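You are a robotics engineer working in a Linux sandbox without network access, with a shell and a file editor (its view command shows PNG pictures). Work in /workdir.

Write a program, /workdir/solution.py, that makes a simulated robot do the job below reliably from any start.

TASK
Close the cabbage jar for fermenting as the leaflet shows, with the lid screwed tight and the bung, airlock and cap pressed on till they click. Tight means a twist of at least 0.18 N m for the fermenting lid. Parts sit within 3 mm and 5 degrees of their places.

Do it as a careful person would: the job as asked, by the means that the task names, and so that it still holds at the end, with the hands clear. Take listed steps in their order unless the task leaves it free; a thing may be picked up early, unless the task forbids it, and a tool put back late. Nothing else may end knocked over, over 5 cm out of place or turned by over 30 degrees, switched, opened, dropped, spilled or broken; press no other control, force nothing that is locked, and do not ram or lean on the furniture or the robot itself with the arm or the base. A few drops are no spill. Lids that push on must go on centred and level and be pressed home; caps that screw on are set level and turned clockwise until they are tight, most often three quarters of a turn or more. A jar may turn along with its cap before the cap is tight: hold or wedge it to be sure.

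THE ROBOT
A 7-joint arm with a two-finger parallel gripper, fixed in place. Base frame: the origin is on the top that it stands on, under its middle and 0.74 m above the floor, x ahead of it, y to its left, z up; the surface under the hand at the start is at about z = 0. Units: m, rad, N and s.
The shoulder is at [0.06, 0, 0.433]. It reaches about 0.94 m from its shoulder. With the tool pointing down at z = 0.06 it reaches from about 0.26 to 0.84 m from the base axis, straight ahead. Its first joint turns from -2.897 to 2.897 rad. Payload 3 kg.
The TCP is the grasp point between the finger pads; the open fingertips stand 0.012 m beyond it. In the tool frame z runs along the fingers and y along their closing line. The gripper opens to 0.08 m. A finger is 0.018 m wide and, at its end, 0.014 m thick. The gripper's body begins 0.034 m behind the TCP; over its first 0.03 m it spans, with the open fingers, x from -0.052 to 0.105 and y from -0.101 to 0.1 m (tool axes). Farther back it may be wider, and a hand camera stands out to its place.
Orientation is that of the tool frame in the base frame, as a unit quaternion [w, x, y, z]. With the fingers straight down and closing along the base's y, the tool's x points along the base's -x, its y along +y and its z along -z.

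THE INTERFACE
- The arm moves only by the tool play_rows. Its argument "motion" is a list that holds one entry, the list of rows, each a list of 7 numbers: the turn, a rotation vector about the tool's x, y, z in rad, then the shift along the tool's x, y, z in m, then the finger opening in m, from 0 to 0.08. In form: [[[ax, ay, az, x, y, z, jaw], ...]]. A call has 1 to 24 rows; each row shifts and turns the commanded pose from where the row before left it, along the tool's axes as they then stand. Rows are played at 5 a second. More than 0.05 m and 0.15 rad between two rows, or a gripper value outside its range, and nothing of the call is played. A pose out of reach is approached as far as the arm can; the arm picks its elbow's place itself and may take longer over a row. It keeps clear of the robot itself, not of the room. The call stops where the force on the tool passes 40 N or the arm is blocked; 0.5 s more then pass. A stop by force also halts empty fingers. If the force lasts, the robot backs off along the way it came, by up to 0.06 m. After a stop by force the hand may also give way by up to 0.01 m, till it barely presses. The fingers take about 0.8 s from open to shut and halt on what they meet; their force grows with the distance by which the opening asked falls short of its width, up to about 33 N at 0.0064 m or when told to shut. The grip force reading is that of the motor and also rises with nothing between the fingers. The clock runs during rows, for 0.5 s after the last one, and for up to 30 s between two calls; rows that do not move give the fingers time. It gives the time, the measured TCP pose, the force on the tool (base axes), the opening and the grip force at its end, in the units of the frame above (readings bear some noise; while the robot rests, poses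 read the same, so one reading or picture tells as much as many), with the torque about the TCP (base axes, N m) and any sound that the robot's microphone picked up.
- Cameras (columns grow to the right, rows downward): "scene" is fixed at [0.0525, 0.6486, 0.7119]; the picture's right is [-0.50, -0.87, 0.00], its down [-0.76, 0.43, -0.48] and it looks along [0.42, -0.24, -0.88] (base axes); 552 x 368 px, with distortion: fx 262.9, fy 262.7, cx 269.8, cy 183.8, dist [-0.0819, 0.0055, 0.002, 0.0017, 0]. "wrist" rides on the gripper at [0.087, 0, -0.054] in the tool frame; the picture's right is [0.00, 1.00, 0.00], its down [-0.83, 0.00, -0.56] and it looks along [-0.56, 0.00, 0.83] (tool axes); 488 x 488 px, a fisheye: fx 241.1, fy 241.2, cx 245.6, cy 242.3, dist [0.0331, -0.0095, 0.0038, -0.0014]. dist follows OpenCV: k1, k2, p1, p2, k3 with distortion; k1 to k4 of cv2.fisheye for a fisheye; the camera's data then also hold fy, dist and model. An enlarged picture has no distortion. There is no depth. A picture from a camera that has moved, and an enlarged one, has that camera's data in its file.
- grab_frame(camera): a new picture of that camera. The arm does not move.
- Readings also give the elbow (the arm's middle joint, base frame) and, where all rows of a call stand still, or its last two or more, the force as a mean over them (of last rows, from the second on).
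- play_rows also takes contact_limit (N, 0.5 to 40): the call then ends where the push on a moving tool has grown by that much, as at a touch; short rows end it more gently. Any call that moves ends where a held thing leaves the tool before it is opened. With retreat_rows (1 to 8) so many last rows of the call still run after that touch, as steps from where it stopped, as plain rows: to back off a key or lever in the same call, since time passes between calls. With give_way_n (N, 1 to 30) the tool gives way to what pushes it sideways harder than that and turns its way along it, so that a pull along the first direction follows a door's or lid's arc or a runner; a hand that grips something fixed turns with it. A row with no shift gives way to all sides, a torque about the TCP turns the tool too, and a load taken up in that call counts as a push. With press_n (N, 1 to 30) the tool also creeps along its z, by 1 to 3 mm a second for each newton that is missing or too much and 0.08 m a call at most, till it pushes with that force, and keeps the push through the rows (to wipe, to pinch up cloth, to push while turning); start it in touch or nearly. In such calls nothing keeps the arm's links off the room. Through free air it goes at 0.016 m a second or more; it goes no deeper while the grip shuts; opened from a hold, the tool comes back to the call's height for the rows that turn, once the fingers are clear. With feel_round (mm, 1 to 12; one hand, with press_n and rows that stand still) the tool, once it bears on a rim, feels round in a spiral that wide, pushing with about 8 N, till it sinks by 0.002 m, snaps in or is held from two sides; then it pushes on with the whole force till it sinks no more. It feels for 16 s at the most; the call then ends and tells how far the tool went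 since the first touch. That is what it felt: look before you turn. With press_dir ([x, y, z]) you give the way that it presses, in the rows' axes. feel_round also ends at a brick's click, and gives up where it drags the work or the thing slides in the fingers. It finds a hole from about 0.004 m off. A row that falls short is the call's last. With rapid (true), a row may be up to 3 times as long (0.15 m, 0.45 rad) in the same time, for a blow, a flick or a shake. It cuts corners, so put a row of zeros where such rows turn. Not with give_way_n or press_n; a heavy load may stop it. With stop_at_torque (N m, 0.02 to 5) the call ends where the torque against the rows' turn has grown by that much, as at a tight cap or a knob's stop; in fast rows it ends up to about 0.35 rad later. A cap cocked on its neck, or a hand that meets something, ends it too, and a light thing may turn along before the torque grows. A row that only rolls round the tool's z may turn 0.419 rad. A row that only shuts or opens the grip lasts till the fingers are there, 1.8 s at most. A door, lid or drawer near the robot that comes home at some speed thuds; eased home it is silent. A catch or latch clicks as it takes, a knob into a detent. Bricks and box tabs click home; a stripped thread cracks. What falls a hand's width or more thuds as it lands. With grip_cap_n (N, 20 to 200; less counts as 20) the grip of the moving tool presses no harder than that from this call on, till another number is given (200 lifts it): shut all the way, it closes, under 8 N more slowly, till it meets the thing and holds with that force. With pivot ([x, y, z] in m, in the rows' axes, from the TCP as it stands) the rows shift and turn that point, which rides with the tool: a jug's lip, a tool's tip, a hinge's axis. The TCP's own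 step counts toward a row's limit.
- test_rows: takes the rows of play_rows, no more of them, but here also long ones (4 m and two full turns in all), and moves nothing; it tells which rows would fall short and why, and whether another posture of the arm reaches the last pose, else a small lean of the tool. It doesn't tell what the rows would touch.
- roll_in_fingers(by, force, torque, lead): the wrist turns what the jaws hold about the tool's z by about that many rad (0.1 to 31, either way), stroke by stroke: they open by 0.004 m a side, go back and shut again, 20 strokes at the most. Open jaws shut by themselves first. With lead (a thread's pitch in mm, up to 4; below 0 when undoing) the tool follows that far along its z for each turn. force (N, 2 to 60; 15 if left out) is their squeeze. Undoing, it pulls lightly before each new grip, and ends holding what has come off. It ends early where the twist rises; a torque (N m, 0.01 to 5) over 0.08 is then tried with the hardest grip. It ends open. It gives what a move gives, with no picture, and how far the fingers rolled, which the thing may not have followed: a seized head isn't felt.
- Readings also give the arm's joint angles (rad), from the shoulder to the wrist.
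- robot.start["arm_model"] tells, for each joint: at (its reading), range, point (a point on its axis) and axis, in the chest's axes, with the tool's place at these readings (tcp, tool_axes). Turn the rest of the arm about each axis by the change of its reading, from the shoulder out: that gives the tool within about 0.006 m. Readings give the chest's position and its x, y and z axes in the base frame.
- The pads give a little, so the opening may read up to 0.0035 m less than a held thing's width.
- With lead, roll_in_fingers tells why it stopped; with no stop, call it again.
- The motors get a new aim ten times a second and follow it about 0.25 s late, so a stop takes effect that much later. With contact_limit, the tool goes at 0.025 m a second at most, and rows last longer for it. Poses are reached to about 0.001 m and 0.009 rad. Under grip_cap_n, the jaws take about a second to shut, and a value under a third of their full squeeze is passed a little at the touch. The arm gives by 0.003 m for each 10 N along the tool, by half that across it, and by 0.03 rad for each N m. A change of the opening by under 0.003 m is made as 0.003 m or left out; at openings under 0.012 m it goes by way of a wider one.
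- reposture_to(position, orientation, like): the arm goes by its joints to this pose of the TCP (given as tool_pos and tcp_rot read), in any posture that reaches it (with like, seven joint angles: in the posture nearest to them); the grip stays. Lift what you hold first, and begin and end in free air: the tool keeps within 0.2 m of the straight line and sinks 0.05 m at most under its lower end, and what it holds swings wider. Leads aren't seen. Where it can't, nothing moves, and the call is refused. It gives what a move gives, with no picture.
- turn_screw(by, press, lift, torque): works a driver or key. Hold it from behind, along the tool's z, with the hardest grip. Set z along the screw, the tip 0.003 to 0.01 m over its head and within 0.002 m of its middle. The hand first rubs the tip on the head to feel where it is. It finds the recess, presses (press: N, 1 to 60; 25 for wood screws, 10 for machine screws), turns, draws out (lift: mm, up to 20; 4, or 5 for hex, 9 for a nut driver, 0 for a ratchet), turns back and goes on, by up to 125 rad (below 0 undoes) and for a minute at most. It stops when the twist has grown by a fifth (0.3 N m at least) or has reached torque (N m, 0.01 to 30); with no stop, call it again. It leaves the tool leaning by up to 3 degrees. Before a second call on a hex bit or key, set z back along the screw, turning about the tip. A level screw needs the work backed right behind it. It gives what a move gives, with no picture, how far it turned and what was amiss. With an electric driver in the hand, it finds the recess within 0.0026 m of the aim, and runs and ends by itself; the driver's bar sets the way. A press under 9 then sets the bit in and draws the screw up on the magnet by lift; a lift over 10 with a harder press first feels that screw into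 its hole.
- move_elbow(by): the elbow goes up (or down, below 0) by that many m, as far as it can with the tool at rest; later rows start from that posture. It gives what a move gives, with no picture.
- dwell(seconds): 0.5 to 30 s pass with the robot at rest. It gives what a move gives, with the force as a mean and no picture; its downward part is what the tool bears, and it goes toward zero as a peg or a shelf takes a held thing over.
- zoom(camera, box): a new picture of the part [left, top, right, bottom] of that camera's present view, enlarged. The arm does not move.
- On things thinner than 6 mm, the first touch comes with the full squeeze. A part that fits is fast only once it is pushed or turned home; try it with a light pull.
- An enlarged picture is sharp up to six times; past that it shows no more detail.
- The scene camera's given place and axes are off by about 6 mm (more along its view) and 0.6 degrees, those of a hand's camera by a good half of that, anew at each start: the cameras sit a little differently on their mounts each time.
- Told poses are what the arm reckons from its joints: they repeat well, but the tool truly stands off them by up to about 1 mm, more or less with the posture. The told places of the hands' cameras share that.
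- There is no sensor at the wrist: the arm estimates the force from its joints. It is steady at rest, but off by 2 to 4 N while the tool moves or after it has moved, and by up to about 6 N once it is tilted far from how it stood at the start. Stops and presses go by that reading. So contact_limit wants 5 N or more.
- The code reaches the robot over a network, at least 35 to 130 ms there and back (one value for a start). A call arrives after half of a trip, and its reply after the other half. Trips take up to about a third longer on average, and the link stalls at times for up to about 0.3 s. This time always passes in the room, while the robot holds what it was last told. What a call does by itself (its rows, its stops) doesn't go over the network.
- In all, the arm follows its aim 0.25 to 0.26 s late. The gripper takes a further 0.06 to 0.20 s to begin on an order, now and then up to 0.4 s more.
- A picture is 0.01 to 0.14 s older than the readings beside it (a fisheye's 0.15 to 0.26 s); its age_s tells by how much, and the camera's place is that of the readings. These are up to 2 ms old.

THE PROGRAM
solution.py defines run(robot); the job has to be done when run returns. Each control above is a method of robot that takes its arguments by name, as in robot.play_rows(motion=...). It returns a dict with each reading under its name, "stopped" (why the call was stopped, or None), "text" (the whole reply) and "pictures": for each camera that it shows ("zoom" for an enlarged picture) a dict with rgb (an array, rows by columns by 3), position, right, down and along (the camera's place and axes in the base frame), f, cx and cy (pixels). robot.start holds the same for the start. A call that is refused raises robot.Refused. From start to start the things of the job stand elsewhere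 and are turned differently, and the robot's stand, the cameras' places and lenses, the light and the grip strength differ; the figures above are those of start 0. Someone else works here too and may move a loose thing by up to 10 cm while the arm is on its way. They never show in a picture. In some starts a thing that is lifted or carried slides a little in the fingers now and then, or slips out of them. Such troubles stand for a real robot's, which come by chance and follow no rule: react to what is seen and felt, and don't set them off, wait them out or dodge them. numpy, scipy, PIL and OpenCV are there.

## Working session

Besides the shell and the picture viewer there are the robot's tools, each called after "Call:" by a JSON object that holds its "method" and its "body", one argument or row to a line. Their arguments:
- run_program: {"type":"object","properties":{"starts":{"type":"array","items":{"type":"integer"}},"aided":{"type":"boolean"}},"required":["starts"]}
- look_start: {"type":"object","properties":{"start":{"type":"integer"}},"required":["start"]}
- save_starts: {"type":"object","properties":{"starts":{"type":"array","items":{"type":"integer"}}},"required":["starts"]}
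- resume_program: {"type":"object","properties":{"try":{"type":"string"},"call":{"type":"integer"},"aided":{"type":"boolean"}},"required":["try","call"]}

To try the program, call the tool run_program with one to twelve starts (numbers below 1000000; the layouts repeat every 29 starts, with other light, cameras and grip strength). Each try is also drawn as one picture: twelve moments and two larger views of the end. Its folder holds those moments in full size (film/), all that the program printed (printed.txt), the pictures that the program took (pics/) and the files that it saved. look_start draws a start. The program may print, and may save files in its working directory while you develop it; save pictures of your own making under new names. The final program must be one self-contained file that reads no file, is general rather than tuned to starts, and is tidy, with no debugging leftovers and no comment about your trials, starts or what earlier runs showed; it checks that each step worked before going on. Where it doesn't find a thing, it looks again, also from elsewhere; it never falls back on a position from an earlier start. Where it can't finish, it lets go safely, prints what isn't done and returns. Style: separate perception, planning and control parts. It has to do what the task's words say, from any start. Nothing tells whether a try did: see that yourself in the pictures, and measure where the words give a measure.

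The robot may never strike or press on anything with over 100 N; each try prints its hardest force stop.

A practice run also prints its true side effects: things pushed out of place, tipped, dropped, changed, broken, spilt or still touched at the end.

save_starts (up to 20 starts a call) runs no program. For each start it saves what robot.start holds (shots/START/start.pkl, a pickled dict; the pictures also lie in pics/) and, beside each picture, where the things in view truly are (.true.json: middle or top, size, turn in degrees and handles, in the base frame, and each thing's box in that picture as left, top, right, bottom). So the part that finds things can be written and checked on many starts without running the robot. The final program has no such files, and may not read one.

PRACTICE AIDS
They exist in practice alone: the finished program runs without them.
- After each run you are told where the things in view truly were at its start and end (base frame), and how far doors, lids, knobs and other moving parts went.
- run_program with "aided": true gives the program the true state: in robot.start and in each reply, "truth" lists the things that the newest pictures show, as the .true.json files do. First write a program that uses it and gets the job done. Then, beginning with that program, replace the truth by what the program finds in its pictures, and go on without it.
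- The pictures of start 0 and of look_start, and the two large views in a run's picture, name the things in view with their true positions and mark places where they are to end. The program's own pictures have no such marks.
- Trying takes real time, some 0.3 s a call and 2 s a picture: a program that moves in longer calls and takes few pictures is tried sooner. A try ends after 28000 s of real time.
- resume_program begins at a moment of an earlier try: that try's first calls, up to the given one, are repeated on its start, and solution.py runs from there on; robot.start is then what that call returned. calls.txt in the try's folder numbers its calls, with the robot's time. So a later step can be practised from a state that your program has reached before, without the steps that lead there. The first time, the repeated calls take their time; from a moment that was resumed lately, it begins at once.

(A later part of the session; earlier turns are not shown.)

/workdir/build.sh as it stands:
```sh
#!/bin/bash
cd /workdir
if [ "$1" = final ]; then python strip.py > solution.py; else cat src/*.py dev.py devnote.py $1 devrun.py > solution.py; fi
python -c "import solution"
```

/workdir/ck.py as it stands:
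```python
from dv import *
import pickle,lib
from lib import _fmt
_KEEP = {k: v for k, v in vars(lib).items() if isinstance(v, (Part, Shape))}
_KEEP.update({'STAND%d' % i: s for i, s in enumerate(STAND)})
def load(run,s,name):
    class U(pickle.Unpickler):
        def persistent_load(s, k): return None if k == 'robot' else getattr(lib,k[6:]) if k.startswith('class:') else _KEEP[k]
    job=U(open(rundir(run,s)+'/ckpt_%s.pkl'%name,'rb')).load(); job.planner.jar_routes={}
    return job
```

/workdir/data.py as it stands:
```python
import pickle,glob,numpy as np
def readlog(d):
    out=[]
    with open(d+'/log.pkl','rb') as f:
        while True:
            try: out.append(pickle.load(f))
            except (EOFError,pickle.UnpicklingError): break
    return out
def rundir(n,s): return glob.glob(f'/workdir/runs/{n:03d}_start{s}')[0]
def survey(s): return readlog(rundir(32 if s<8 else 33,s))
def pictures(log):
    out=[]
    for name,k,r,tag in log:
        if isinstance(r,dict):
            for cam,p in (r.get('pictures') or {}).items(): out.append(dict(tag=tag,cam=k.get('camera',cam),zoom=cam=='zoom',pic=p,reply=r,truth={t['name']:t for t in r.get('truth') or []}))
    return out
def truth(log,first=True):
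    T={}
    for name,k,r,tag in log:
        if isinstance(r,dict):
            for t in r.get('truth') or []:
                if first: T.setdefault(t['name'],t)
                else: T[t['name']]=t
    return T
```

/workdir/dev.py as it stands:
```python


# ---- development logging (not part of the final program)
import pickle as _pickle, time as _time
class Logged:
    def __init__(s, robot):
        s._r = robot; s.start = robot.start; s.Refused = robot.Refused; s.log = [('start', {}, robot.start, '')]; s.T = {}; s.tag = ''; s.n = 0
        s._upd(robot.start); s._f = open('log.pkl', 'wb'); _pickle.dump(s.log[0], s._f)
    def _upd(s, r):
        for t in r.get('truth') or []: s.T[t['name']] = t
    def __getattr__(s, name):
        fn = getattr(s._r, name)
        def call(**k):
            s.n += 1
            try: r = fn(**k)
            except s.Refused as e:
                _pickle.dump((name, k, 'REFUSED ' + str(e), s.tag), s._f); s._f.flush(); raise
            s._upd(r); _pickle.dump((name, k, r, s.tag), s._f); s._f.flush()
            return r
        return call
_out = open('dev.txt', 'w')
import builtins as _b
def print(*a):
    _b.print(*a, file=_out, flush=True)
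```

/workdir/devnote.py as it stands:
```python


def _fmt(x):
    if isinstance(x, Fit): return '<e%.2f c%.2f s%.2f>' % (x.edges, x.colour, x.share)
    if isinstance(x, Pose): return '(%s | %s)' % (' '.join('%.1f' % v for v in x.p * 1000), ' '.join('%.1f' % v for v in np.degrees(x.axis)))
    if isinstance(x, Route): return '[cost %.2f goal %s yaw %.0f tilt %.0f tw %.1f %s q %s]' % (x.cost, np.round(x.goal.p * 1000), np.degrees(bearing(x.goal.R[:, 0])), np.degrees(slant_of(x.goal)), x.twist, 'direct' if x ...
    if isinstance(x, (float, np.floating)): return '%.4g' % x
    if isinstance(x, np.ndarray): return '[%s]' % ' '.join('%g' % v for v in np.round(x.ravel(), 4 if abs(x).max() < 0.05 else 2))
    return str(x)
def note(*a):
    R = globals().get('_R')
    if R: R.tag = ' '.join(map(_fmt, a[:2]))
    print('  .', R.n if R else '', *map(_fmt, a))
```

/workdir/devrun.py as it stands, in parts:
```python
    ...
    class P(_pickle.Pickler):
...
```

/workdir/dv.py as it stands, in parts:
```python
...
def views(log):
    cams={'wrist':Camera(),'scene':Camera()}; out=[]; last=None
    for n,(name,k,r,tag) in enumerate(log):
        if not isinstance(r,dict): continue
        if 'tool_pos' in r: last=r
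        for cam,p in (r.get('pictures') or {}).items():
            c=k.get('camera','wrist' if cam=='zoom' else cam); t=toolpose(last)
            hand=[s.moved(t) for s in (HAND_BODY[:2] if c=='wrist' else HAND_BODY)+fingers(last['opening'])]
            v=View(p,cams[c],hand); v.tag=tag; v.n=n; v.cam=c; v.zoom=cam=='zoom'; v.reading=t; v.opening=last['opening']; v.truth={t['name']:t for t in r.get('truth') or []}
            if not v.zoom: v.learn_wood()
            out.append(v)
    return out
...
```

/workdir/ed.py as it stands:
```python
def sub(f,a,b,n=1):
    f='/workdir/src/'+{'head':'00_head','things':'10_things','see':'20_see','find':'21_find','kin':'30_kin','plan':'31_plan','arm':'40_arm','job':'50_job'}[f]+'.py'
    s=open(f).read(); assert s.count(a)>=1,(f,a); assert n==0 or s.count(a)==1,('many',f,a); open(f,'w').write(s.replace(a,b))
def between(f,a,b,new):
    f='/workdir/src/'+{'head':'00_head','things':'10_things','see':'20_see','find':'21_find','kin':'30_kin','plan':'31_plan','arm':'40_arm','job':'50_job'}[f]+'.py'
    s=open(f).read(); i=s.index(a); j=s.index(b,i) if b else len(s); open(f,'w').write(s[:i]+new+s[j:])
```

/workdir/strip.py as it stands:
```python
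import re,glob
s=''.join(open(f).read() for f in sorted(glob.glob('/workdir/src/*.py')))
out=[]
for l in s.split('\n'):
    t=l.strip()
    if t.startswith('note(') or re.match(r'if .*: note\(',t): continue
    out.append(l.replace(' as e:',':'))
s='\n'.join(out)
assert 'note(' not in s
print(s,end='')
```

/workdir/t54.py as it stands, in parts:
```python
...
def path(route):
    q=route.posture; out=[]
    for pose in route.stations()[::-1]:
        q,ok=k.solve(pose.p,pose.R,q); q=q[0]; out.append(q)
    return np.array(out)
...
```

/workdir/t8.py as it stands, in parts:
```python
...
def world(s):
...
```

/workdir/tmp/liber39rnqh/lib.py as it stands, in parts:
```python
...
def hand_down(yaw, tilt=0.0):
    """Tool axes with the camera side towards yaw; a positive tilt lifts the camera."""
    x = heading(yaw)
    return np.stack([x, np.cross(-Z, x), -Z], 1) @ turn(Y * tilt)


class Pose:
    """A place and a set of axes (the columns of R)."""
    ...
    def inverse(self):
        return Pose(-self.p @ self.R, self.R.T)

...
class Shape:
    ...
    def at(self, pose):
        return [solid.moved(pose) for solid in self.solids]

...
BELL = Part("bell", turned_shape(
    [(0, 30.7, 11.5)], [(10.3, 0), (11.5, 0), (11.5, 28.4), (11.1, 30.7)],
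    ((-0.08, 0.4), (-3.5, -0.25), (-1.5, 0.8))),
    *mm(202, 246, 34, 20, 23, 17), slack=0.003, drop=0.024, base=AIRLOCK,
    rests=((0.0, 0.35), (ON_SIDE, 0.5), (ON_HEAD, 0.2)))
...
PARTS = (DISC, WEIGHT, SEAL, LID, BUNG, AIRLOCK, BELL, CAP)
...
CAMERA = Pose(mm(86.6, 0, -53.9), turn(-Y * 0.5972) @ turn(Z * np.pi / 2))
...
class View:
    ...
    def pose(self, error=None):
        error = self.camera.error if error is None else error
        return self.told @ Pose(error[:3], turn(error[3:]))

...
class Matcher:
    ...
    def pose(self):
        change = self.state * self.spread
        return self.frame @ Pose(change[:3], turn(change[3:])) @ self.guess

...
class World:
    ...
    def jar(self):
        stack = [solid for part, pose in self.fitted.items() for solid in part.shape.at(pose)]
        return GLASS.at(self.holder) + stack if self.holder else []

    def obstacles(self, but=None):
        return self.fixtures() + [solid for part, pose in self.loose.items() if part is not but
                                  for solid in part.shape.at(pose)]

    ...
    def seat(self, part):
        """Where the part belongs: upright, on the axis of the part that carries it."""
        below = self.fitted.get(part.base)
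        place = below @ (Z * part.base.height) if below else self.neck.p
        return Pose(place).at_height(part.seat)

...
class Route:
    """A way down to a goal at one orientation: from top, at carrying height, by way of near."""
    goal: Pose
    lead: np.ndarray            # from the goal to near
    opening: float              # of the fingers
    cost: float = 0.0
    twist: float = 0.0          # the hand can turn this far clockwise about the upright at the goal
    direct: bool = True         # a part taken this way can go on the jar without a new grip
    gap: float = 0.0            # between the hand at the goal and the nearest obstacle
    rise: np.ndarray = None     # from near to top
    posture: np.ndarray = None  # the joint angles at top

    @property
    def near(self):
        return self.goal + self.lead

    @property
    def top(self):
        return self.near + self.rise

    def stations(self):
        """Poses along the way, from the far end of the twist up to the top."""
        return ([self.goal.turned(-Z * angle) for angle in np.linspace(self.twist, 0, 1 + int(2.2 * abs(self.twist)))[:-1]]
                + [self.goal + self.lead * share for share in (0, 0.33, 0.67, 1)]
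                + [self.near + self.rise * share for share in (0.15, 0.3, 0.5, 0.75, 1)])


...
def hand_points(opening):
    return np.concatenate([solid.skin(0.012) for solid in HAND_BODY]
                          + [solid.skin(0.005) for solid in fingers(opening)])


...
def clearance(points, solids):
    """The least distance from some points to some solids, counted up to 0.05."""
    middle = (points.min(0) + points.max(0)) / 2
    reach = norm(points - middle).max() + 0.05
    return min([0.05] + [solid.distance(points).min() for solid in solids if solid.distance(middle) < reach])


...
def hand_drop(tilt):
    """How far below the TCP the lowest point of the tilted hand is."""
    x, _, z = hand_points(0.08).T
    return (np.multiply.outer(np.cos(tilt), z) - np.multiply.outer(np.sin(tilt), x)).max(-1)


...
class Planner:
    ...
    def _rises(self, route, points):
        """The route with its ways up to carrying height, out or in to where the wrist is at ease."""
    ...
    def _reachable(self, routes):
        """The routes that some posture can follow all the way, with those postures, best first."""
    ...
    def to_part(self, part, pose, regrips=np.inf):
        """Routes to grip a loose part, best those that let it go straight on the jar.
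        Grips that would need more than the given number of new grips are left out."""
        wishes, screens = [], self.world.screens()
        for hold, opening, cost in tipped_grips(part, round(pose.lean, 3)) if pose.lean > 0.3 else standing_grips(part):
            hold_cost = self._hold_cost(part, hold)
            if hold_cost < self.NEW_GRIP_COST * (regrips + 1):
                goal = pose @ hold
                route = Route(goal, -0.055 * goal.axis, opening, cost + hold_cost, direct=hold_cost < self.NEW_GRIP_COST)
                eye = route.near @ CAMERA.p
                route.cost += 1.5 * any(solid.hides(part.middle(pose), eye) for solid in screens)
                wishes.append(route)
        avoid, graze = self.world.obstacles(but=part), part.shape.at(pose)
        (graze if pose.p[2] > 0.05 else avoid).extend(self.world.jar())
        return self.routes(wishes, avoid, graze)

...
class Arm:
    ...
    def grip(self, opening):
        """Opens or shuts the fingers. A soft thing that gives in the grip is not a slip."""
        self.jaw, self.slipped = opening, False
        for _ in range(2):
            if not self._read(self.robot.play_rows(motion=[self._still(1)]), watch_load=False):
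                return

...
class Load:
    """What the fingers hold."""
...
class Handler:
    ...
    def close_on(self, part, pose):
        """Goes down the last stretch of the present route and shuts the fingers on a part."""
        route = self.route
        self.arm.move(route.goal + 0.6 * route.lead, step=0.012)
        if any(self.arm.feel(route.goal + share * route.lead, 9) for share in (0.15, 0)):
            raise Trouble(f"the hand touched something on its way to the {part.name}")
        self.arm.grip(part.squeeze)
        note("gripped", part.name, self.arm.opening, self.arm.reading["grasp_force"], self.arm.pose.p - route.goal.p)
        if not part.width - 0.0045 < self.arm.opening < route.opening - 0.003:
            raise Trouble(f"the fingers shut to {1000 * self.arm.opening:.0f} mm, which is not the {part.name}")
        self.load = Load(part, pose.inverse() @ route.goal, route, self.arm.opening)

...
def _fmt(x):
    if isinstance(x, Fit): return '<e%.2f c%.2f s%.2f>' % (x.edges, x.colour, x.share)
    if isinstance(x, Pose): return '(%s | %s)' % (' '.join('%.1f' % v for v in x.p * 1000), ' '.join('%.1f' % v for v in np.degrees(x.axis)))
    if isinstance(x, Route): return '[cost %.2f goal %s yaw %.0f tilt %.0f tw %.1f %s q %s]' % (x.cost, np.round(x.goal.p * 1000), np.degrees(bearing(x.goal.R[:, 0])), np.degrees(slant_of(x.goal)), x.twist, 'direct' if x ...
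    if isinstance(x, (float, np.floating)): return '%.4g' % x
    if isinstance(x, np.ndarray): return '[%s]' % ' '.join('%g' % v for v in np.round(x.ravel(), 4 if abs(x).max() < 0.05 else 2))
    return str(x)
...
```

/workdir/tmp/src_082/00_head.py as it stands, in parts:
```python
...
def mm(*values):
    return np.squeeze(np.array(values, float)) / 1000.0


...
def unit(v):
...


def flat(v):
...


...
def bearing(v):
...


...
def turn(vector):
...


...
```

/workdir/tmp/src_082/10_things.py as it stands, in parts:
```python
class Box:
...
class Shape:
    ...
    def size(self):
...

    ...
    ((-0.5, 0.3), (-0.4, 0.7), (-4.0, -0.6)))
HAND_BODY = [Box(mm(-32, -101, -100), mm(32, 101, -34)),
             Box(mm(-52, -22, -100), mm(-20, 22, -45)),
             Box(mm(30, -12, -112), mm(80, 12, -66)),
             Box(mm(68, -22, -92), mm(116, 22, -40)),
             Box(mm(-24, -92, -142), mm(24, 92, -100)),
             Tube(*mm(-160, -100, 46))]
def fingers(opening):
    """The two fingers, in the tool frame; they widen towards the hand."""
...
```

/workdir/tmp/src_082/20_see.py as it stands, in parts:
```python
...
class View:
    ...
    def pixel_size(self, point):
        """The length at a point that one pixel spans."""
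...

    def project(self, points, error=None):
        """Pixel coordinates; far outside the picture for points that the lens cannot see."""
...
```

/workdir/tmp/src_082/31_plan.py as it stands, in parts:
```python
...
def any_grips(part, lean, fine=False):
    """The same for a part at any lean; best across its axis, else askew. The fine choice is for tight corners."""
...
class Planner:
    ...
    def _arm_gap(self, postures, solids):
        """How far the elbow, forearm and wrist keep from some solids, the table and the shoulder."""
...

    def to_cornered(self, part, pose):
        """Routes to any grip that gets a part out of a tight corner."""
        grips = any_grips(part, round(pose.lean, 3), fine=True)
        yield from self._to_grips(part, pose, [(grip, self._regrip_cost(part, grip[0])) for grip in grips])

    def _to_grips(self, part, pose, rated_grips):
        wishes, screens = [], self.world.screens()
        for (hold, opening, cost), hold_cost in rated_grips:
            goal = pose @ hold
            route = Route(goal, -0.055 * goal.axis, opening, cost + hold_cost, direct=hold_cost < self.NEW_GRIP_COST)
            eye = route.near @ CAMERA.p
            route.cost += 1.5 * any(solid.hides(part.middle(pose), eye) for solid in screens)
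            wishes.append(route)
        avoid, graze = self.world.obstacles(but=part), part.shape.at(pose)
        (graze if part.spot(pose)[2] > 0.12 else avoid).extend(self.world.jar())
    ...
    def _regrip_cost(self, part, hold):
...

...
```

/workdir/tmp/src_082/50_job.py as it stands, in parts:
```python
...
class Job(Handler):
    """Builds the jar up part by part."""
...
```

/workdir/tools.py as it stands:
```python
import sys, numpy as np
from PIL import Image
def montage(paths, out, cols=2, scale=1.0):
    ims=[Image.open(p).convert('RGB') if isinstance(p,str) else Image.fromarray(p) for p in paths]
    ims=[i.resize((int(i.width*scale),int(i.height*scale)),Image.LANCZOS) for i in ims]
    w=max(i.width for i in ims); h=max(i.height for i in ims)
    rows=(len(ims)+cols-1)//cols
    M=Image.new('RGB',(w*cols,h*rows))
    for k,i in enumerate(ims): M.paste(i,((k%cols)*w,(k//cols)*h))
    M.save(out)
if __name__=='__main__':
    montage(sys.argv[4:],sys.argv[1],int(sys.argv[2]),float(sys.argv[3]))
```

View /workdir/tmp/m1.png

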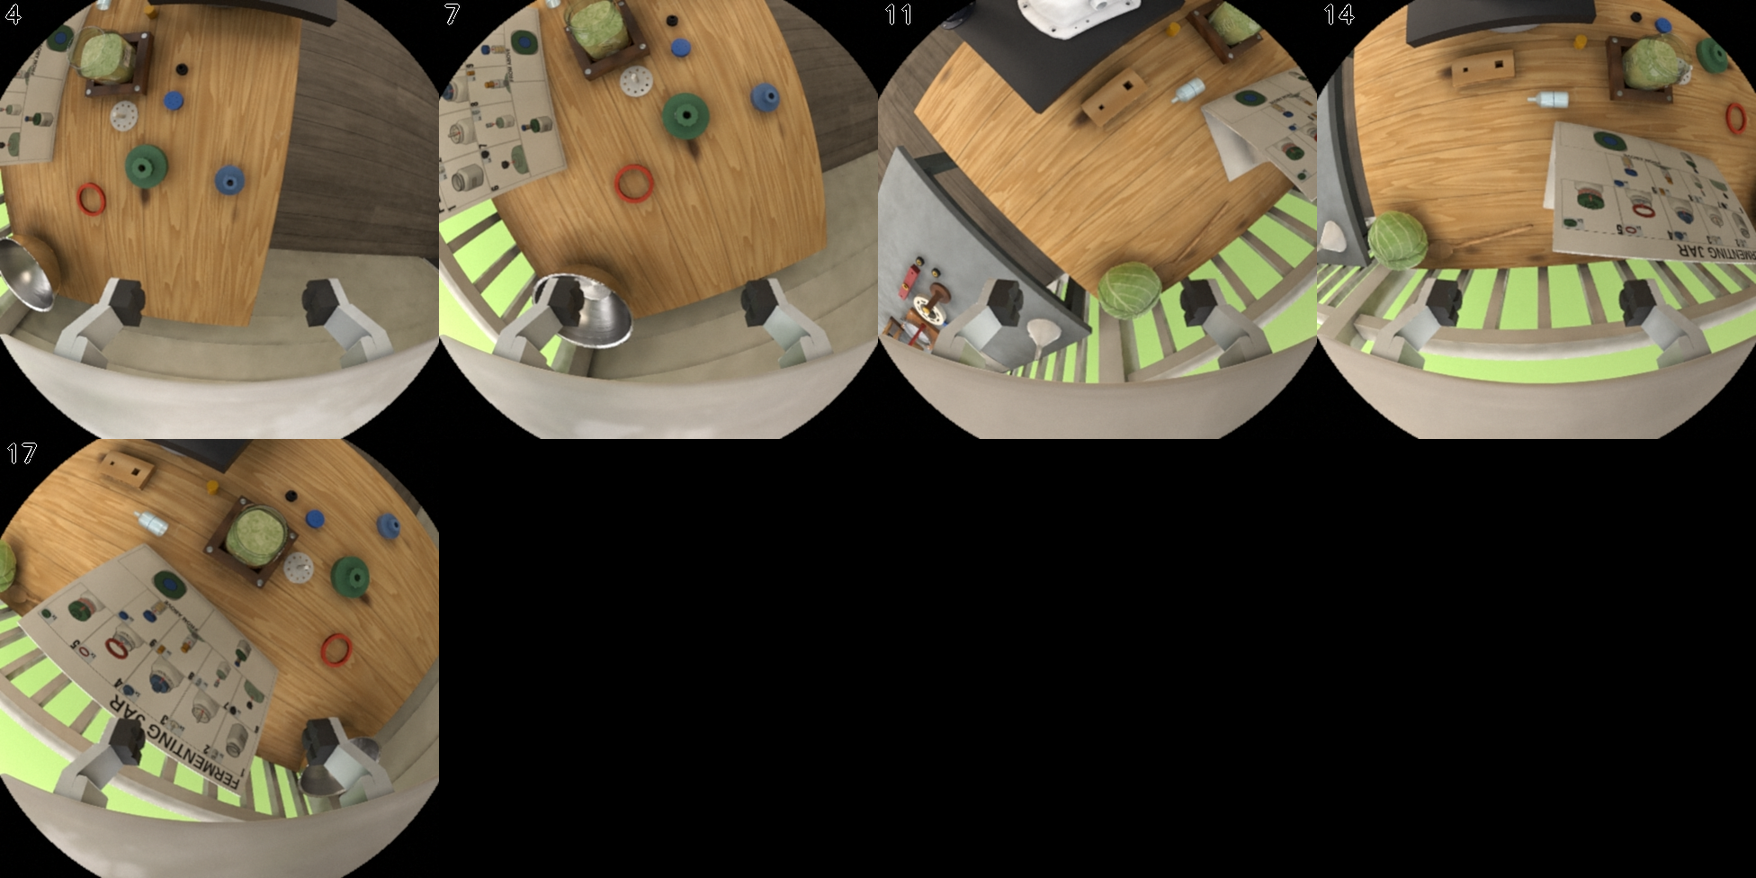

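```bash
cd /workdir; for s in 21 22 23 24 25 26 27 28; do echo $s $(ls runs/082_start$s/pics | wc -l) $(ls -l --time-style=+%T runs/082_start$s/pics | awk 'NR>1{print $6}' | sort | sed -n '1p;$p'); done; cat > t73.py <<'EOF'
from ck import *
from lib import _fmt
job=load(83,23,'disc'); w,P=job.world,job.planner; k=P.kinematics
for p in PARTS[:6]:
    del w.loose[p]; w.fitted[p]=w.seat(p)
print('block',_fmt(w.block),'leaflet',_fmt(w.leaflet))
part=BELL; pose=Pose((0.132,-0.148,0)); w.loose[part]=pose
avoid=w.obstacles(but=part)+w.jar(); graze=part.shape.at(pose)
rows=[]
for yaw in np.radians(np.arange(0,360,5)):
  for tilt in np.arange(-0.5,1.35,0.1):
    for aside in (0,0.012,-0.012,0.024,-0.024):
      for z in (0.02,0.026,0.034):
        z=max(z,hand_drop(tilt)+0.0035)
        if z>0.036: continue
        goal=Pose(pose.p+Z*z,hand_down(yaw,tilt))@Pose(Y*aside)
        op=min(0.08,0.038+2*abs(aside))
        g=clearance(goal@hand_points(op)[::5],avoid)
        if g>0: 
            g=clearance(goal@hand_points(op),avoid)
            if g>0.001: rows.append((g,yaw,tilt,aside,z,goal,op))
rows.sort(key=lambda r:-r[0]); print(len(rows))
for g,yaw,tilt,aside,z,goal,op in rows[:40]:
    r=Route(goal,-0.055*goal.axis,op,0); rs=P._rises(r,hand_points(op)); ok=P._reachable(rs)
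    print('gap %.1f yaw %.0f tilt %.0f aside %.0f z %.0f'%(g*1000,np.degrees(yaw),np.degrees(tilt),aside*1000,z*1000),len(ok),[(round(P._arm_gap(x.path,avoid),3),min(round(1000*clearance(s@hand_points(op),avoid)) for s in x.stations())) for x in ok[:4]])
EOF
time python t73.py
```

```text
21 118 00:00:00 00:00:00
22 24 00:00:00 00:00:00
23 176 00:00:00 00:00:00
24 26 00:00:00 00:00:00
25 22 00:00:00 00:00:00
26 110 00:00:00 00:00:00
27 20 00:00:00 00:00:00
28 20 00:00:00 00:00:00
block (-70.6 -188.9 0.0 | 0.0 0.0 57.3) leaflet (253.2 -455.2 0.0 | 0.0 0.0 57.3)
2
gap 4.0 yaw 90 tilt 46 aside -24 z 34 4 [(np.float64(-0.015), 3), (np.float64(0.005), 3), (np.float64(-0.055), 3), (np.float64(-0.017), 3)]
gap 2.1 yaw 85 tilt 46 aside -24 z 34 4 [(np.float64(-0.006), 2), (np.float64(0.005), 2), (np.float64(-0.061), 2), (np.float64(-0.006), 2)]
real	0m20.663s
user	0m20.784s
sys	0m0.044s
```

```bash
cd /workdir; cat > x21.py <<'EOF'

def run(robot):
    job = Job(robot)
    arm = job.arm
    cam = job.eyes.first["scene"]
    eye = cam.eye
    p = arm.pose.p.copy()
    for k, (dyaw, tilt) in enumerate(((np.pi / 2, 0), (0, 0), (np.pi / 2, 0.0))):
        to_eye = eye - (p + Z * 0.08)
        yaw = bearing(to_eye) + dyaw
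        R = hand_down(yaw)
        if k == 0:
            # the closing line points at the camera
            elev = np.arcsin(unit(to_eye)[2])
            R = turn(unit(np.cross(flat(to_eye), Z)) * elev) @ R
        elif k == 1:
            elev = np.arcsin(unit(to_eye)[2])
            R = turn(unit(np.cross(flat(to_eye), Z)) * elev) @ R
        else:
            elev = np.arcsin(unit(to_eye)[2])
            R = turn(unit(np.cross(flat(to_eye), Z)) * (elev + 1.3)) @ R
        try:
            robot.reposture_to(position=p.tolist(), orientation=np.roll(Rotation.from_matrix(R).as_quat(), 1).tolist())
        except robot.Refused as e:
            print("refused", e); continue
        robot.dwell(seconds=0.5)
        c = cam.project(p - R[:, 2] * 0.07); h = 0.16 / cam.pixel_size(p)
        c = np.clip(c, h, cam.size - h)
        robot.zoom(camera="scene", box=np.r_[c - h, c + h].round().astype(int).tolist())
    print("done")
EOF
./build.sh x21.py
```

```text
(no output)
```

Call:
{"method": "run_program", "body": {
  "starts": [0],
  "aided": true
}}

```text
start 0: the program ran to its end; ended at 12 s after 9 calls; force stops 0; side effects: none; picture: runs/084_start0/film.png
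truly, at the start (base frame, m): follower disc middle [0.067, 0.604, 0.025], turned 113.0 degrees; stoneware weight middle [0.248, 0.79, 0.02], turned -61.0 degrees; rim seal middle [0.034, 0.787, 0.006], turned 141.0 degrees; airlock bell middle [0.279, 0.345, 0.016], turned 39.0 degrees; fermenting lid middle [0.027, 0.479, 0.021], turned 175.0 degrees; rubber bung middle [0.198, 0.327, 0.011], turned 63.0 degrees; airlock middle [0.394, 0.377, 0.017], turned 112.0 degrees; airlock cap middle [0.408, 0.252, 0.008], turned -145.0 degrees; cabbage jar middle [0.255, 0.46, 0.079], turned -90.0 degrees; leaflet middle [0.588, 0.507, 0.133], turned -86.0 degrees
truly, at the end (base frame, m): follower disc middle [0.067, 0.604, 0.025], turned 113.0 degrees; stoneware weight middle [0.248, 0.79, 0.02], turned -61.0 degrees; rim seal middle [0.034, 0.787, 0.006], turned 141.0 degrees; airlock bell middle [0.279, 0.345, 0.016], turned 39.0 degrees; fermenting lid middle [0.027, 0.479, 0.021], turned 175.0 degrees; rubber bung middle [0.198, 0.327, 0.011], turned 63.0 degrees; airlock middle [0.394, 0.377, 0.017], turned 112.0 degrees; airlock cap middle [0.408, 0.252, 0.008], turned -145.0 degrees; cabbage jar middle [0.255, 0.46, 0.079], turned -90.0 degrees; leaflet middle [0.588, 0.507, 0.133], turned -86.0 degrees
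done
```

```bash
cd /workdir; cat runs/084_start0/dev.txt | cut -c1-200; cat > t74.py <<'EOF'
from dv import *
log=readlog(rundir(84,0)); V=[v for v in views(log) if v.zoom]; ims=[]
for v in V:
    sc=900/v.size[0]; im=cv2.resize(v.rgb,None,fx=sc,fy=sc,interpolation=cv2.INTER_CUBIC)
    for s in HAND_BODY+fingers(0.08):
        if isinstance(s,Tube): continue
        c=np.array(list(itertools.product((-1,1),repeat=3)))*s.half
        px=(v.project(v.reading@(s.pose@c))+0.5)*sc
        for i in range(8):
            for j in range(i):
                if bin(i^j).count('1')==1: cv2.line(im,tuple(px[i].round().astype(int).tolist()),tuple(px[j].round().astype(int).tolist()),(255,0,0),1)
    ims.append(im)
montage(ims,'tmp/m1.png',len(ims),0.7)
EOF
python t74.py
```

```text
done
  . 9 cpu 0.07142
```

View /workdir/tmp/m1.png

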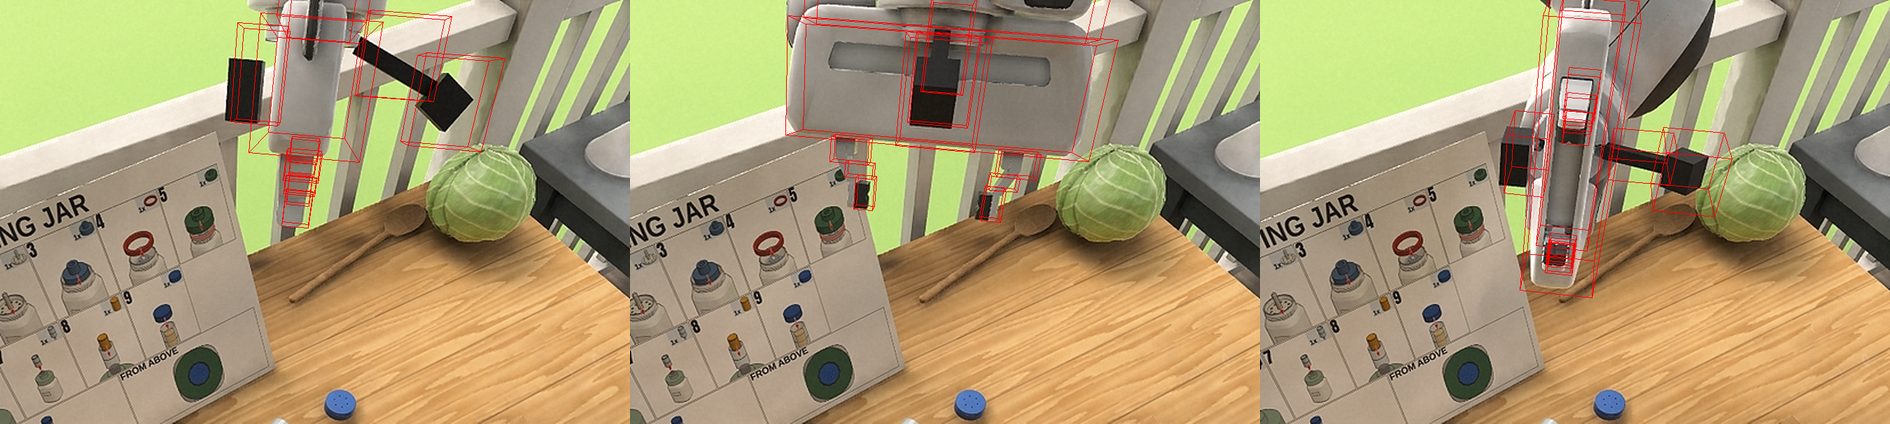

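```bash
cd /workdir; cat > t75.py <<'EOF'
from dv import *
log=readlog(rundir(84,0)); V=[v for v in views(log) if v.zoom]; ims=[]
new=[Box(mm(-21,-101,-100),mm(21,101,-34))]
for v in (V[0],V[2]):
    sc=3.0; c0=v.project(v.reading@mm(15,0,-60)); h=0.15/v.pixel_size(v.reading.p); o=c0-h; sc=950/(2*h)
    im=cv2.warpAffine(v.rgb,np.array([[sc,0,-o[0]*sc],[0,sc,-o[1]*sc]]),(950,950),flags=cv2.INTER_CUBIC)
    for s in new+fingers(0.08)[::3]:
        c=np.array(list(itertools.product((-1,1),repeat=3)))*s.half
        px=(v.project(v.reading@(s.pose@c))-o)*sc
        for i in range(8):
            for j in range(i):
                if bin(i^j).count('1')==1: cv2.line(im,tuple(px[i].round().astype(int).tolist()),tuple(px[j].round().astype(int).tolist()),(255,0,0),1)
    ims.append(im)
montage(ims,'tmp/m1.png',len(ims),1.0)
EOF
python t75.py
```

```text
(no output)
```

View /workdir/tmp/m1.png

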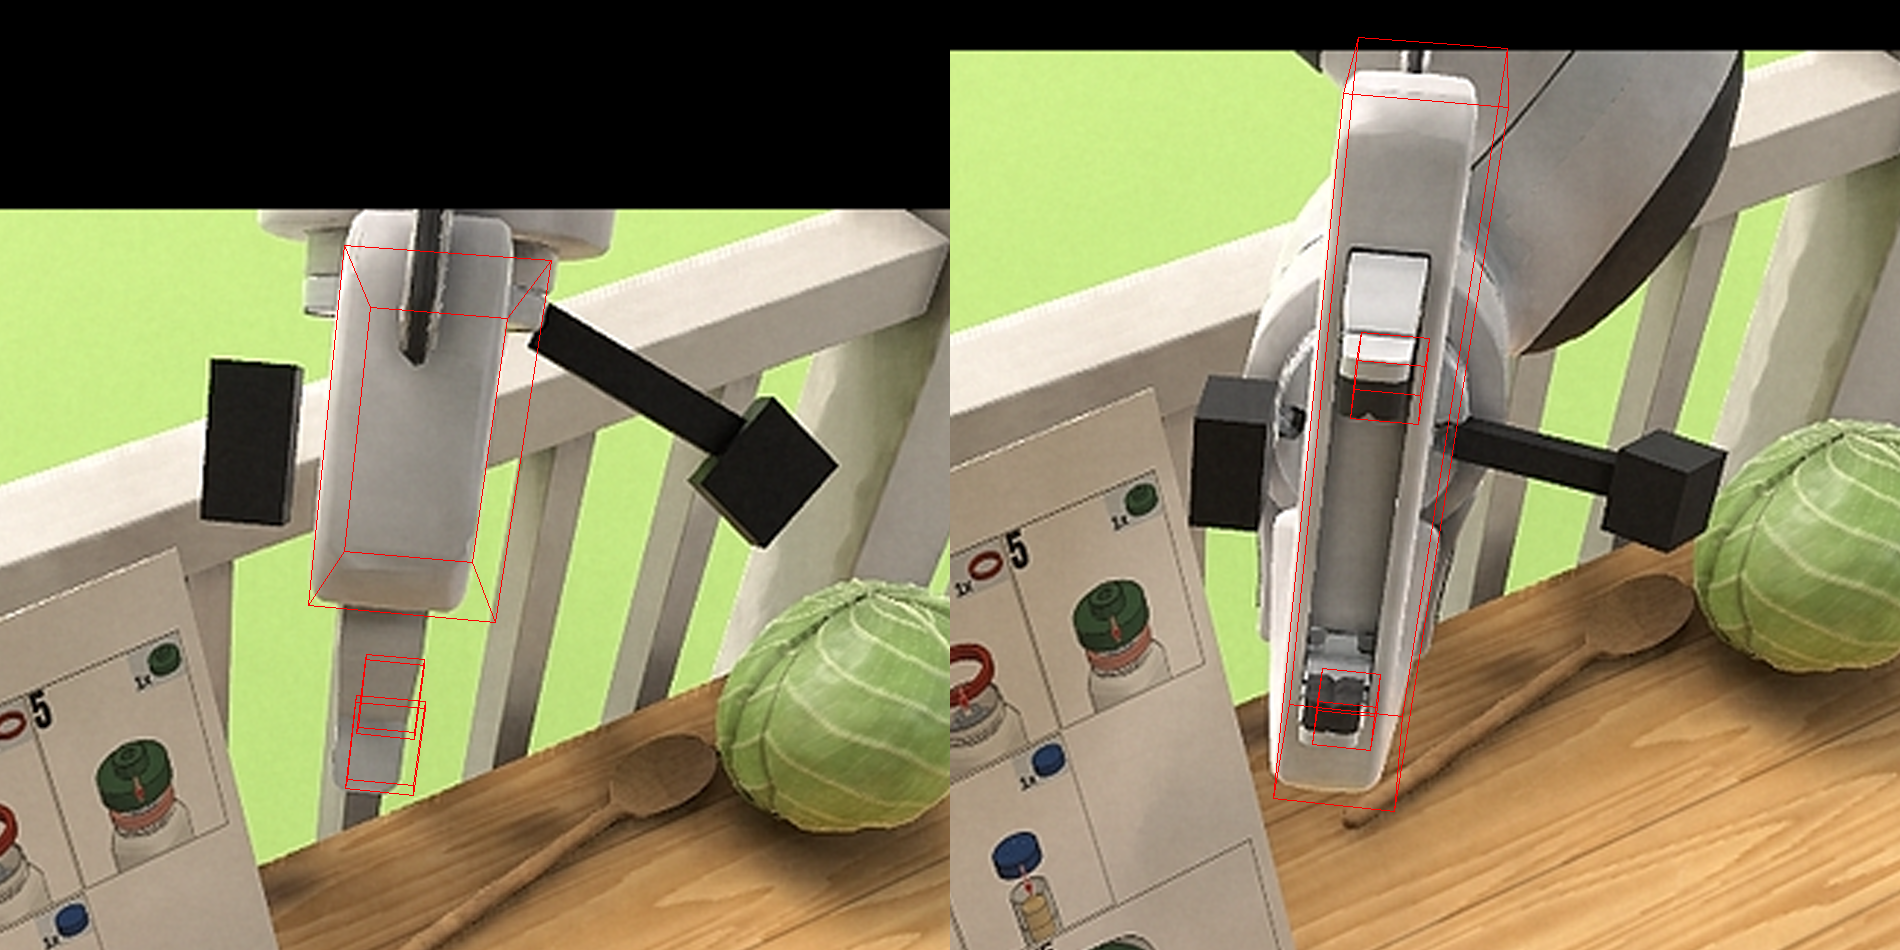

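```bash
cd /workdir; grep -n "HAND_BODY" src/*.py; cat > e6b.py <<'EOF'
from ed import *
sub('things','''HAND_BODY = [Box(mm(-32, -101, -100), mm(32, 101, -34)),
''','''HAND_SCREEN = [Box(mm(-32, -101, -100), mm(32, 101, -34))]  # what blocks the hand camera's view, with a margin
HAND_BODY = [Box(mm(-21, -101, -100), mm(21, 101, -34)),
             Box(mm(-27, -70, -100), mm(27, 70, -46)),
             Box(mm(-32, -36, -100), mm(32, 36, -70)),
''')
sub('arm','HAND_BODY[:2] if','HAND_SCREEN if')
EOF
python e6b.py; sed -i 's/HAND_BODY\[:2\]/HAND_SCREEN/' dv.py; time python t73.py
```

```text
src/10_things.py:242:HAND_BODY = [Box(mm(-32, -101, -100), mm(32, 101, -34)),
src/31_plan.py:30:    return np.concatenate([solid.skin(0.012) for solid in HAND_BODY]
src/40_arm.py:158:        body = HAND_BODY[:2] if name == "wrist" else HAND_BODY
block (-70.6 -188.9 0.0 | 0.0 0.0 57.3) leaflet (253.2 -455.2 0.0 | 0.0 0.0 57.3)
26
gap 7.7 yaw 80 tilt 52 aside -24 z 34 4 [(np.float64(-0.019), 8), (np.float64(-0.019), 8), (np.float64(-0.049), 8), (np.float64(-0.019), 8)]
gap 5.7 yaw 85 tilt 52 aside -24 z 34 4 [(np.float64(-0.019), 6), (np.float64(-0.019), 6), (np.float64(-0.038), 6), (np.float64(-0.019), 6)]
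gap 5.1 yaw 65 tilt 63 aside -24 z 29 4 [(np.float64(-0.018), 5), (np.float64(-0.006), 5), (np.float64(-0.045), 5), (np.float64(-0.017), 5)]
gap 5.1 yaw 65 tilt 63 aside -24 z 29 4 [(np.float64(-0.018), 5), (np.float64(-0.006), 5), (np.float64(-0.045), 5), (np.float64(-0.017), 5)]
gap 5.1 yaw 75 tilt 52 aside -24 z 34 4 [(np.float64(-0.016), 5), (np.float64(-0.016), 5), (np.float64(-0.058), 5), (np.float64(-0.016), 5)]
gap 4.4 yaw 70 tilt 57 aside -24 z 34 4 [(np.float64(-0.021), 4), (np.float64(-0.021), 4), (np.float64(-0.041), 4), (np.float64(-0.021), 4)]
gap 4.4 yaw 75 tilt 57 aside -24 z 34 4 [(np.float64(-0.037), 4), (np.float64(-0.037), 4), (np.float64(-0.037), 4), (np.float64(-0.037), 4)]
gap 4.4 yaw 80 tilt 57 aside -24 z 34 4 [(np.float64(-0.041), 4), (np.float64(-0.041), 4), (np.float64(-0.041), 4), (np.float64(-0.041), 4)]
gap 4.4 yaw 85 tilt 57 aside -24 z 34 4 [(np.float64(-0.042), 4), (np.float64(-0.042), 4), (np.float64(-0.042), 4), (np.float64(-0.042), 4)]
gap 4.1 yaw 90 tilt 46 aside -24 z 26 4 [(np.float64(-0.015), 3), (np.float64(0.003), 3), (np.float64(-0.056), 3), (np.float64(-0.017), 3)]
gap 4.1 yaw 90 tilt 46 aside -24 z 34 4 [(np.float64(-0.015), 3), (np.float64(0.005), 3), (np.float64(-0.055), 3), (np.float64(-0.017), 3)]
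gap 4.0 yaw 90 tilt 52 aside -24 z 34 4 [(np.float64(-0.018), 4), (np.float64(-0.018), 4), (np.float64(-0.026), 4), (np.float64(-0.018), 4)]
gap 4.0 yaw 90 tilt 57 aside -24 z 34 4 [(np.float64(-0.041), 4), (np.float64(-0.041), 4), (np.float64(-0.041), 4), (np.float64(-0.041), 4)]
gap 3.7 yaw 65 tilt 69 aside -24 z 36 4 [(np.float64(-0.038), 4), (np.float64(-0.011), 4), (np.float64(-0.063), 4), (np.float64(-0.036), 4)]
gap 3.7 yaw 65 tilt 69 aside -24 z 36 4 [(np.float64(-0.038), 4), (np.float64(-0.011), 4), (np.float64(-0.063), 4), (np.float64(-0.036), 4)]
gap 3.7 yaw 65 tilt 69 aside -24 z 36 4 [(np.float64(-0.038), 4), (np.float64(-0.011), 4), (np.float64(-0.063), 4), (np.float64(-0.036), 4)]
gap 3.4 yaw 70 tilt 57 aside -12 z 34 4 [(np.float64(-0.031), 3), (np.float64(-0.031), 3), (np.float64(-0.039), 3), (np.float64(-0.031), 3)]
gap 2.8 yaw 65 tilt 57 aside -24 z 26 4 [(np.float64(-0.002), 3), (np.float64(-0.002), 3), (np.float64(-0.05), 3), (np.float64(-0.002), 3)]
gap 2.2 yaw 70 tilt 52 aside -12 z 34 4 [(np.float64(-0.012), 2), (np.float64(-0.012), 2), (np.float64(-0.062), 2), (np.float64(-0.012), 2)]
gap 2.1 yaw 85 tilt 46 aside -24 z 26 4 [(np.float64(-0.006), 2), (np.float64(0.002), 2), (np.float64(-0.062), 2), (np.float64(-0.007), 2)]
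gap 2.1 yaw 85 tilt 46 aside -24 z 34 4 [(np.float64(-0.006), 2), (np.float64(0.005), 2), (np.float64(-0.061), 2), (np.float64(-0.006), 2)]
gap 1.9 yaw 65 tilt 57 aside -24 z 23 4 [(np.float64(-0.003), 2), (np.float64(-0.003), 2), (np.float64(-0.05), 2), (np.float64(-0.003), 2)]
gap 1.9 yaw 65 tilt 63 aside -24 z 34 4 [(np.float64(-0.016), 2), (np.float64(-0.005), 2), (np.float64(-0.043), 2), (np.float64(-0.015), 2)]
gap 1.1 yaw 70 tilt 52 aside -24 z 34 4 [(np.float64(-0.005), 1), (np.float64(-0.005), 1), (np.float64(-0.062), 1), (np.float64(-0.005), 1)]
gap 1.1 yaw 60 tilt 63 aside -24 z 29 4 [(np.float64(-0.021), 1), (np.float64(0.012), 1), (np.float64(-0.049), 1), (np.float64(-0.02), 1)]
gap 1.1 yaw 60 tilt 63 aside -24 z 29 4 [(np.float64(-0.021), 1), (np.float64(0.012), 1), (np.float64(-0.049), 1), (np.float64(-0.02), 1)]
real	0m24.778s
user	0m24.822s
sys	0m0.060s
```

```bash
cd /workdir; cat > e7b.py <<'EOF'
from ed import *
sub('plan','''    gap: float = 0.0            # between the hand''','''    aside: float = 0.0          # the hand stands this far off the part; the fingers slide it over as they shut
    gap: float = 0.0            # between the hand''')
between('plan','    def to_cornered(self, part, pose):','            eye = route.near @ CAMERA.p','''    def to_cornered(self, part, pose):
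        """Routes to any grip that gets a part out of a tight corner, if need be with the hand off to one side."""
        rated = [(grip, self._regrip_cost(part, grip[0])) for grip in any_grips(part, round(pose.lean, 3), fine=True)]
        for side in (0, 0.5, -0.5, 1, -1):
            yield from self._to_grips(part, pose, rated, side)

    def _to_grips(self, part, pose, rated_grips, side=0.0):
        wishes, screens = [], self.world.screens()
        for (hold, opening, cost), hold_cost in rated_grips:
            aside = side * (0.088 - opening) / 2
            goal, opening = pose @ hold @ Pose(Y * aside), round(min(opening + 2 * abs(aside), 0.08), 3)
            route = Route(goal, -0.055 * goal.axis, opening, cost + hold_cost,
                          direct=hold_cost < self.NEW_GRIP_COST, aside=aside)
''')
sub('job','''        self.load = Load(part, pose.inverse() @ route.goal, route, self.arm.opening)''',
'''        self.load = Load(part, pose.inverse() @ route.goal @ Pose(-Y * route.aside), route, self.arm.opening)''')
EOF
python e7b.py; cat > t76.py <<'EOF'
from ck import *
from lib import _fmt
job=load(83,23,'disc'); w,P=job.world,job.planner; k=P.kinematics
for p in PARTS[:6]:
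    del w.loose[p]; w.fitted[p]=w.seat(p)
part=BELL
for xy in eval(sys.argv[1]):
  pose=Pose((*xy,0)); w.loose[part]=pose; t0=time.time()
  for r in itertools.islice(P.to_cornered(part,pose),4):
    print(xy,_fmt(r),round(r.gap,4),r.aside,r.opening,round(time.time()-t0),np.round(r.path[0],2))
  print('end',round(time.time()-t0))
EOF
python t76.py "[(0.132,-0.148)]" & python t76.py "[(0.1309,-0.1463)]"; wait
```

```text
(0.1309, -0.1463) [cost 7.10 goal [ 118. -144.   23.] yaw 60 tilt 57 tw 0.0 REGRIP q [-2.4 -0.4  0.7  2.7  0.4  1.8  0. ]] 0.0027 -0.012499999999999999 0.063 169 [-2.17  0.85  0.34  2.66 -0.02  0.64  0.31]
(0.1309, -0.1463) [cost 7.18 goal [ 118. -144.   23.] yaw 60 tilt 57 tw 0.0 REGRIP q [-2.4 -0.4  0.7  2.7  0.4  1.8  0. ]] 0.0027 -0.012499999999999999 0.063 169 [-2.17  0.85  0.34  2.66 -0.02  0.64  0.31]
(0.1309, -0.1463) [cost 7.39 goal [ 118. -144.   23.] yaw 60 tilt 57 tw 0.0 REGRIP q [-2.4 -0.4  0.7  2.7  0.4  1.8  0. ]] 0.0027 -0.012499999999999999 0.063 169 [-2.17  0.85  0.34  2.66 -0.02  0.64  0.31]
(0.1309, -0.1463) [cost 7.51 goal [ 118. -144.   29.] yaw 60 tilt 63 tw 0.0 REGRIP q [-2.5 -0.4  0.7  2.7  0.4  1.9  0. ]] 0.0033 -0.012499999999999999 0.063 169 [-2.22  0.88  0.36  2.61 -0.04  0.77  0.32]
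end 169
(0.132, -0.148) [cost 7.69 goal [ 119. -145.   23.] yaw 60 tilt 57 tw 0.0 REGRIP q [-2.4 -0.4  0.7  2.7  0.4  1.8  0. ]] 0.0022 -0.012499999999999999 0.063 170 [-2.17  0.85  0.35  2.66 -0.02  0.64  0.32]
(0.132, -0.148) [cost 7.77 goal [ 119. -145.   23.] yaw 60 tilt 57 tw 0.0 REGRIP q [-2.4 -0.4  0.7  2.7  0.4  1.8  0. ]] 0.0022 -0.012499999999999999 0.063 170 [-2.17  0.85  0.35  2.66 -0.02  0.64  0.32]
(0.132, -0.148) [cost 7.86 goal [ 119. -145.   29.] yaw 60 tilt 63 tw 0.0 REGRIP q [-2.5 -0.4  0.7  2.7  0.4  1.9  0. ]] 0.0033 -0.012499999999999999 0.063 170 [-2.21  0.88  0.36  2.6  -0.04  0.77  0.32]
(0.132, -0.148) [cost 7.94 goal [ 119. -145.   29.] yaw 60 tilt 63 tw 0.0 REGRIP q [-2.5 -0.4  0.7  2.7  0.4  1.9  0. ]] 0.0033 -0.012499999999999999 0.063 170 [-2.21  0.88  0.36  2.6  -0.04  0.77  0.32]
end 170
```

```bash
cd /workdir; cat > t77.py <<'EOF'
from ck import *
import cProfile,pstats
job=load(83,23,'disc'); w,P=job.world,job.planner; k=P.kinematics
for p in PARTS[:6]:
    del w.loose[p]; w.fitted[p]=w.seat(p)
part=BELL; pose=w.loose[part]
def f():
    rated = [(grip, P._regrip_cost(part, grip[0])) for grip in any_grips(part, 0.0, fine=True)]
    print(len(rated),len(hand_points(0.05)))
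    return list(P._to_grips(part,pose,rated,-1))
cProfile.run('r=f()','tmp/prof'); print(len(r))
pstats.Stats('tmp/prof').sort_stats('cumtime').print_stats(14)
EOF
python t77.py | cut -c1-150 | tail -24
```

```text
Tue Dec 29 17:17:08 2026    tmp/prof

         25631990 function calls (25631982 primitive calls) in 62.664 seconds

   Ordered by: cumulative time
   List reduced from 263 to 14 due to restriction <14>

   ncalls  tottime  percall  cumtime  percall filename:lineno(function)
        1    0.000    0.000   62.670   62.670 {built-in method builtins.exec}
        1    0.000    0.000   62.670   62.670 <string>:1(<module>)
        1    0.018    0.018   62.670   62.670 /workdir/t77.py:7(f)
        4    0.058    0.015   51.462   12.866 /workdir/tmp/libitiqr6j_/lib.py:1359(routes)
    31158    0.799    0.000   49.700    0.002 /workdir/tmp/libitiqr6j_/lib.py:1247(clearance)
   726571   11.219    0.000   31.282    0.000 /workdir/tmp/libitiqr6j_/lib.py:158(distance)
  2617502   23.252    0.000   23.252    0.000 {method 'reduce' of 'numpy.ufunc' objects}
   976613    0.613    0.000   20.715    0.000 /workdir/tmp/libitiqr6j_/lib.py:38(norm)
   218446    1.874    0.000   13.058    0.000 /workdir/tmp/libitiqr6j_/lib.py:130(distance)
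   721074    0.246    0.000    8.822    0.000 {method 'max' of 'numpy.ndarray' objects}
        1    0.090    0.090    7.742    7.742 /workdir/tmp/libitiqr6j_/lib.py:1523(_to_grips)
    15925    0.052    0.000    7.369    0.000 {built-in method builtins.any}
```

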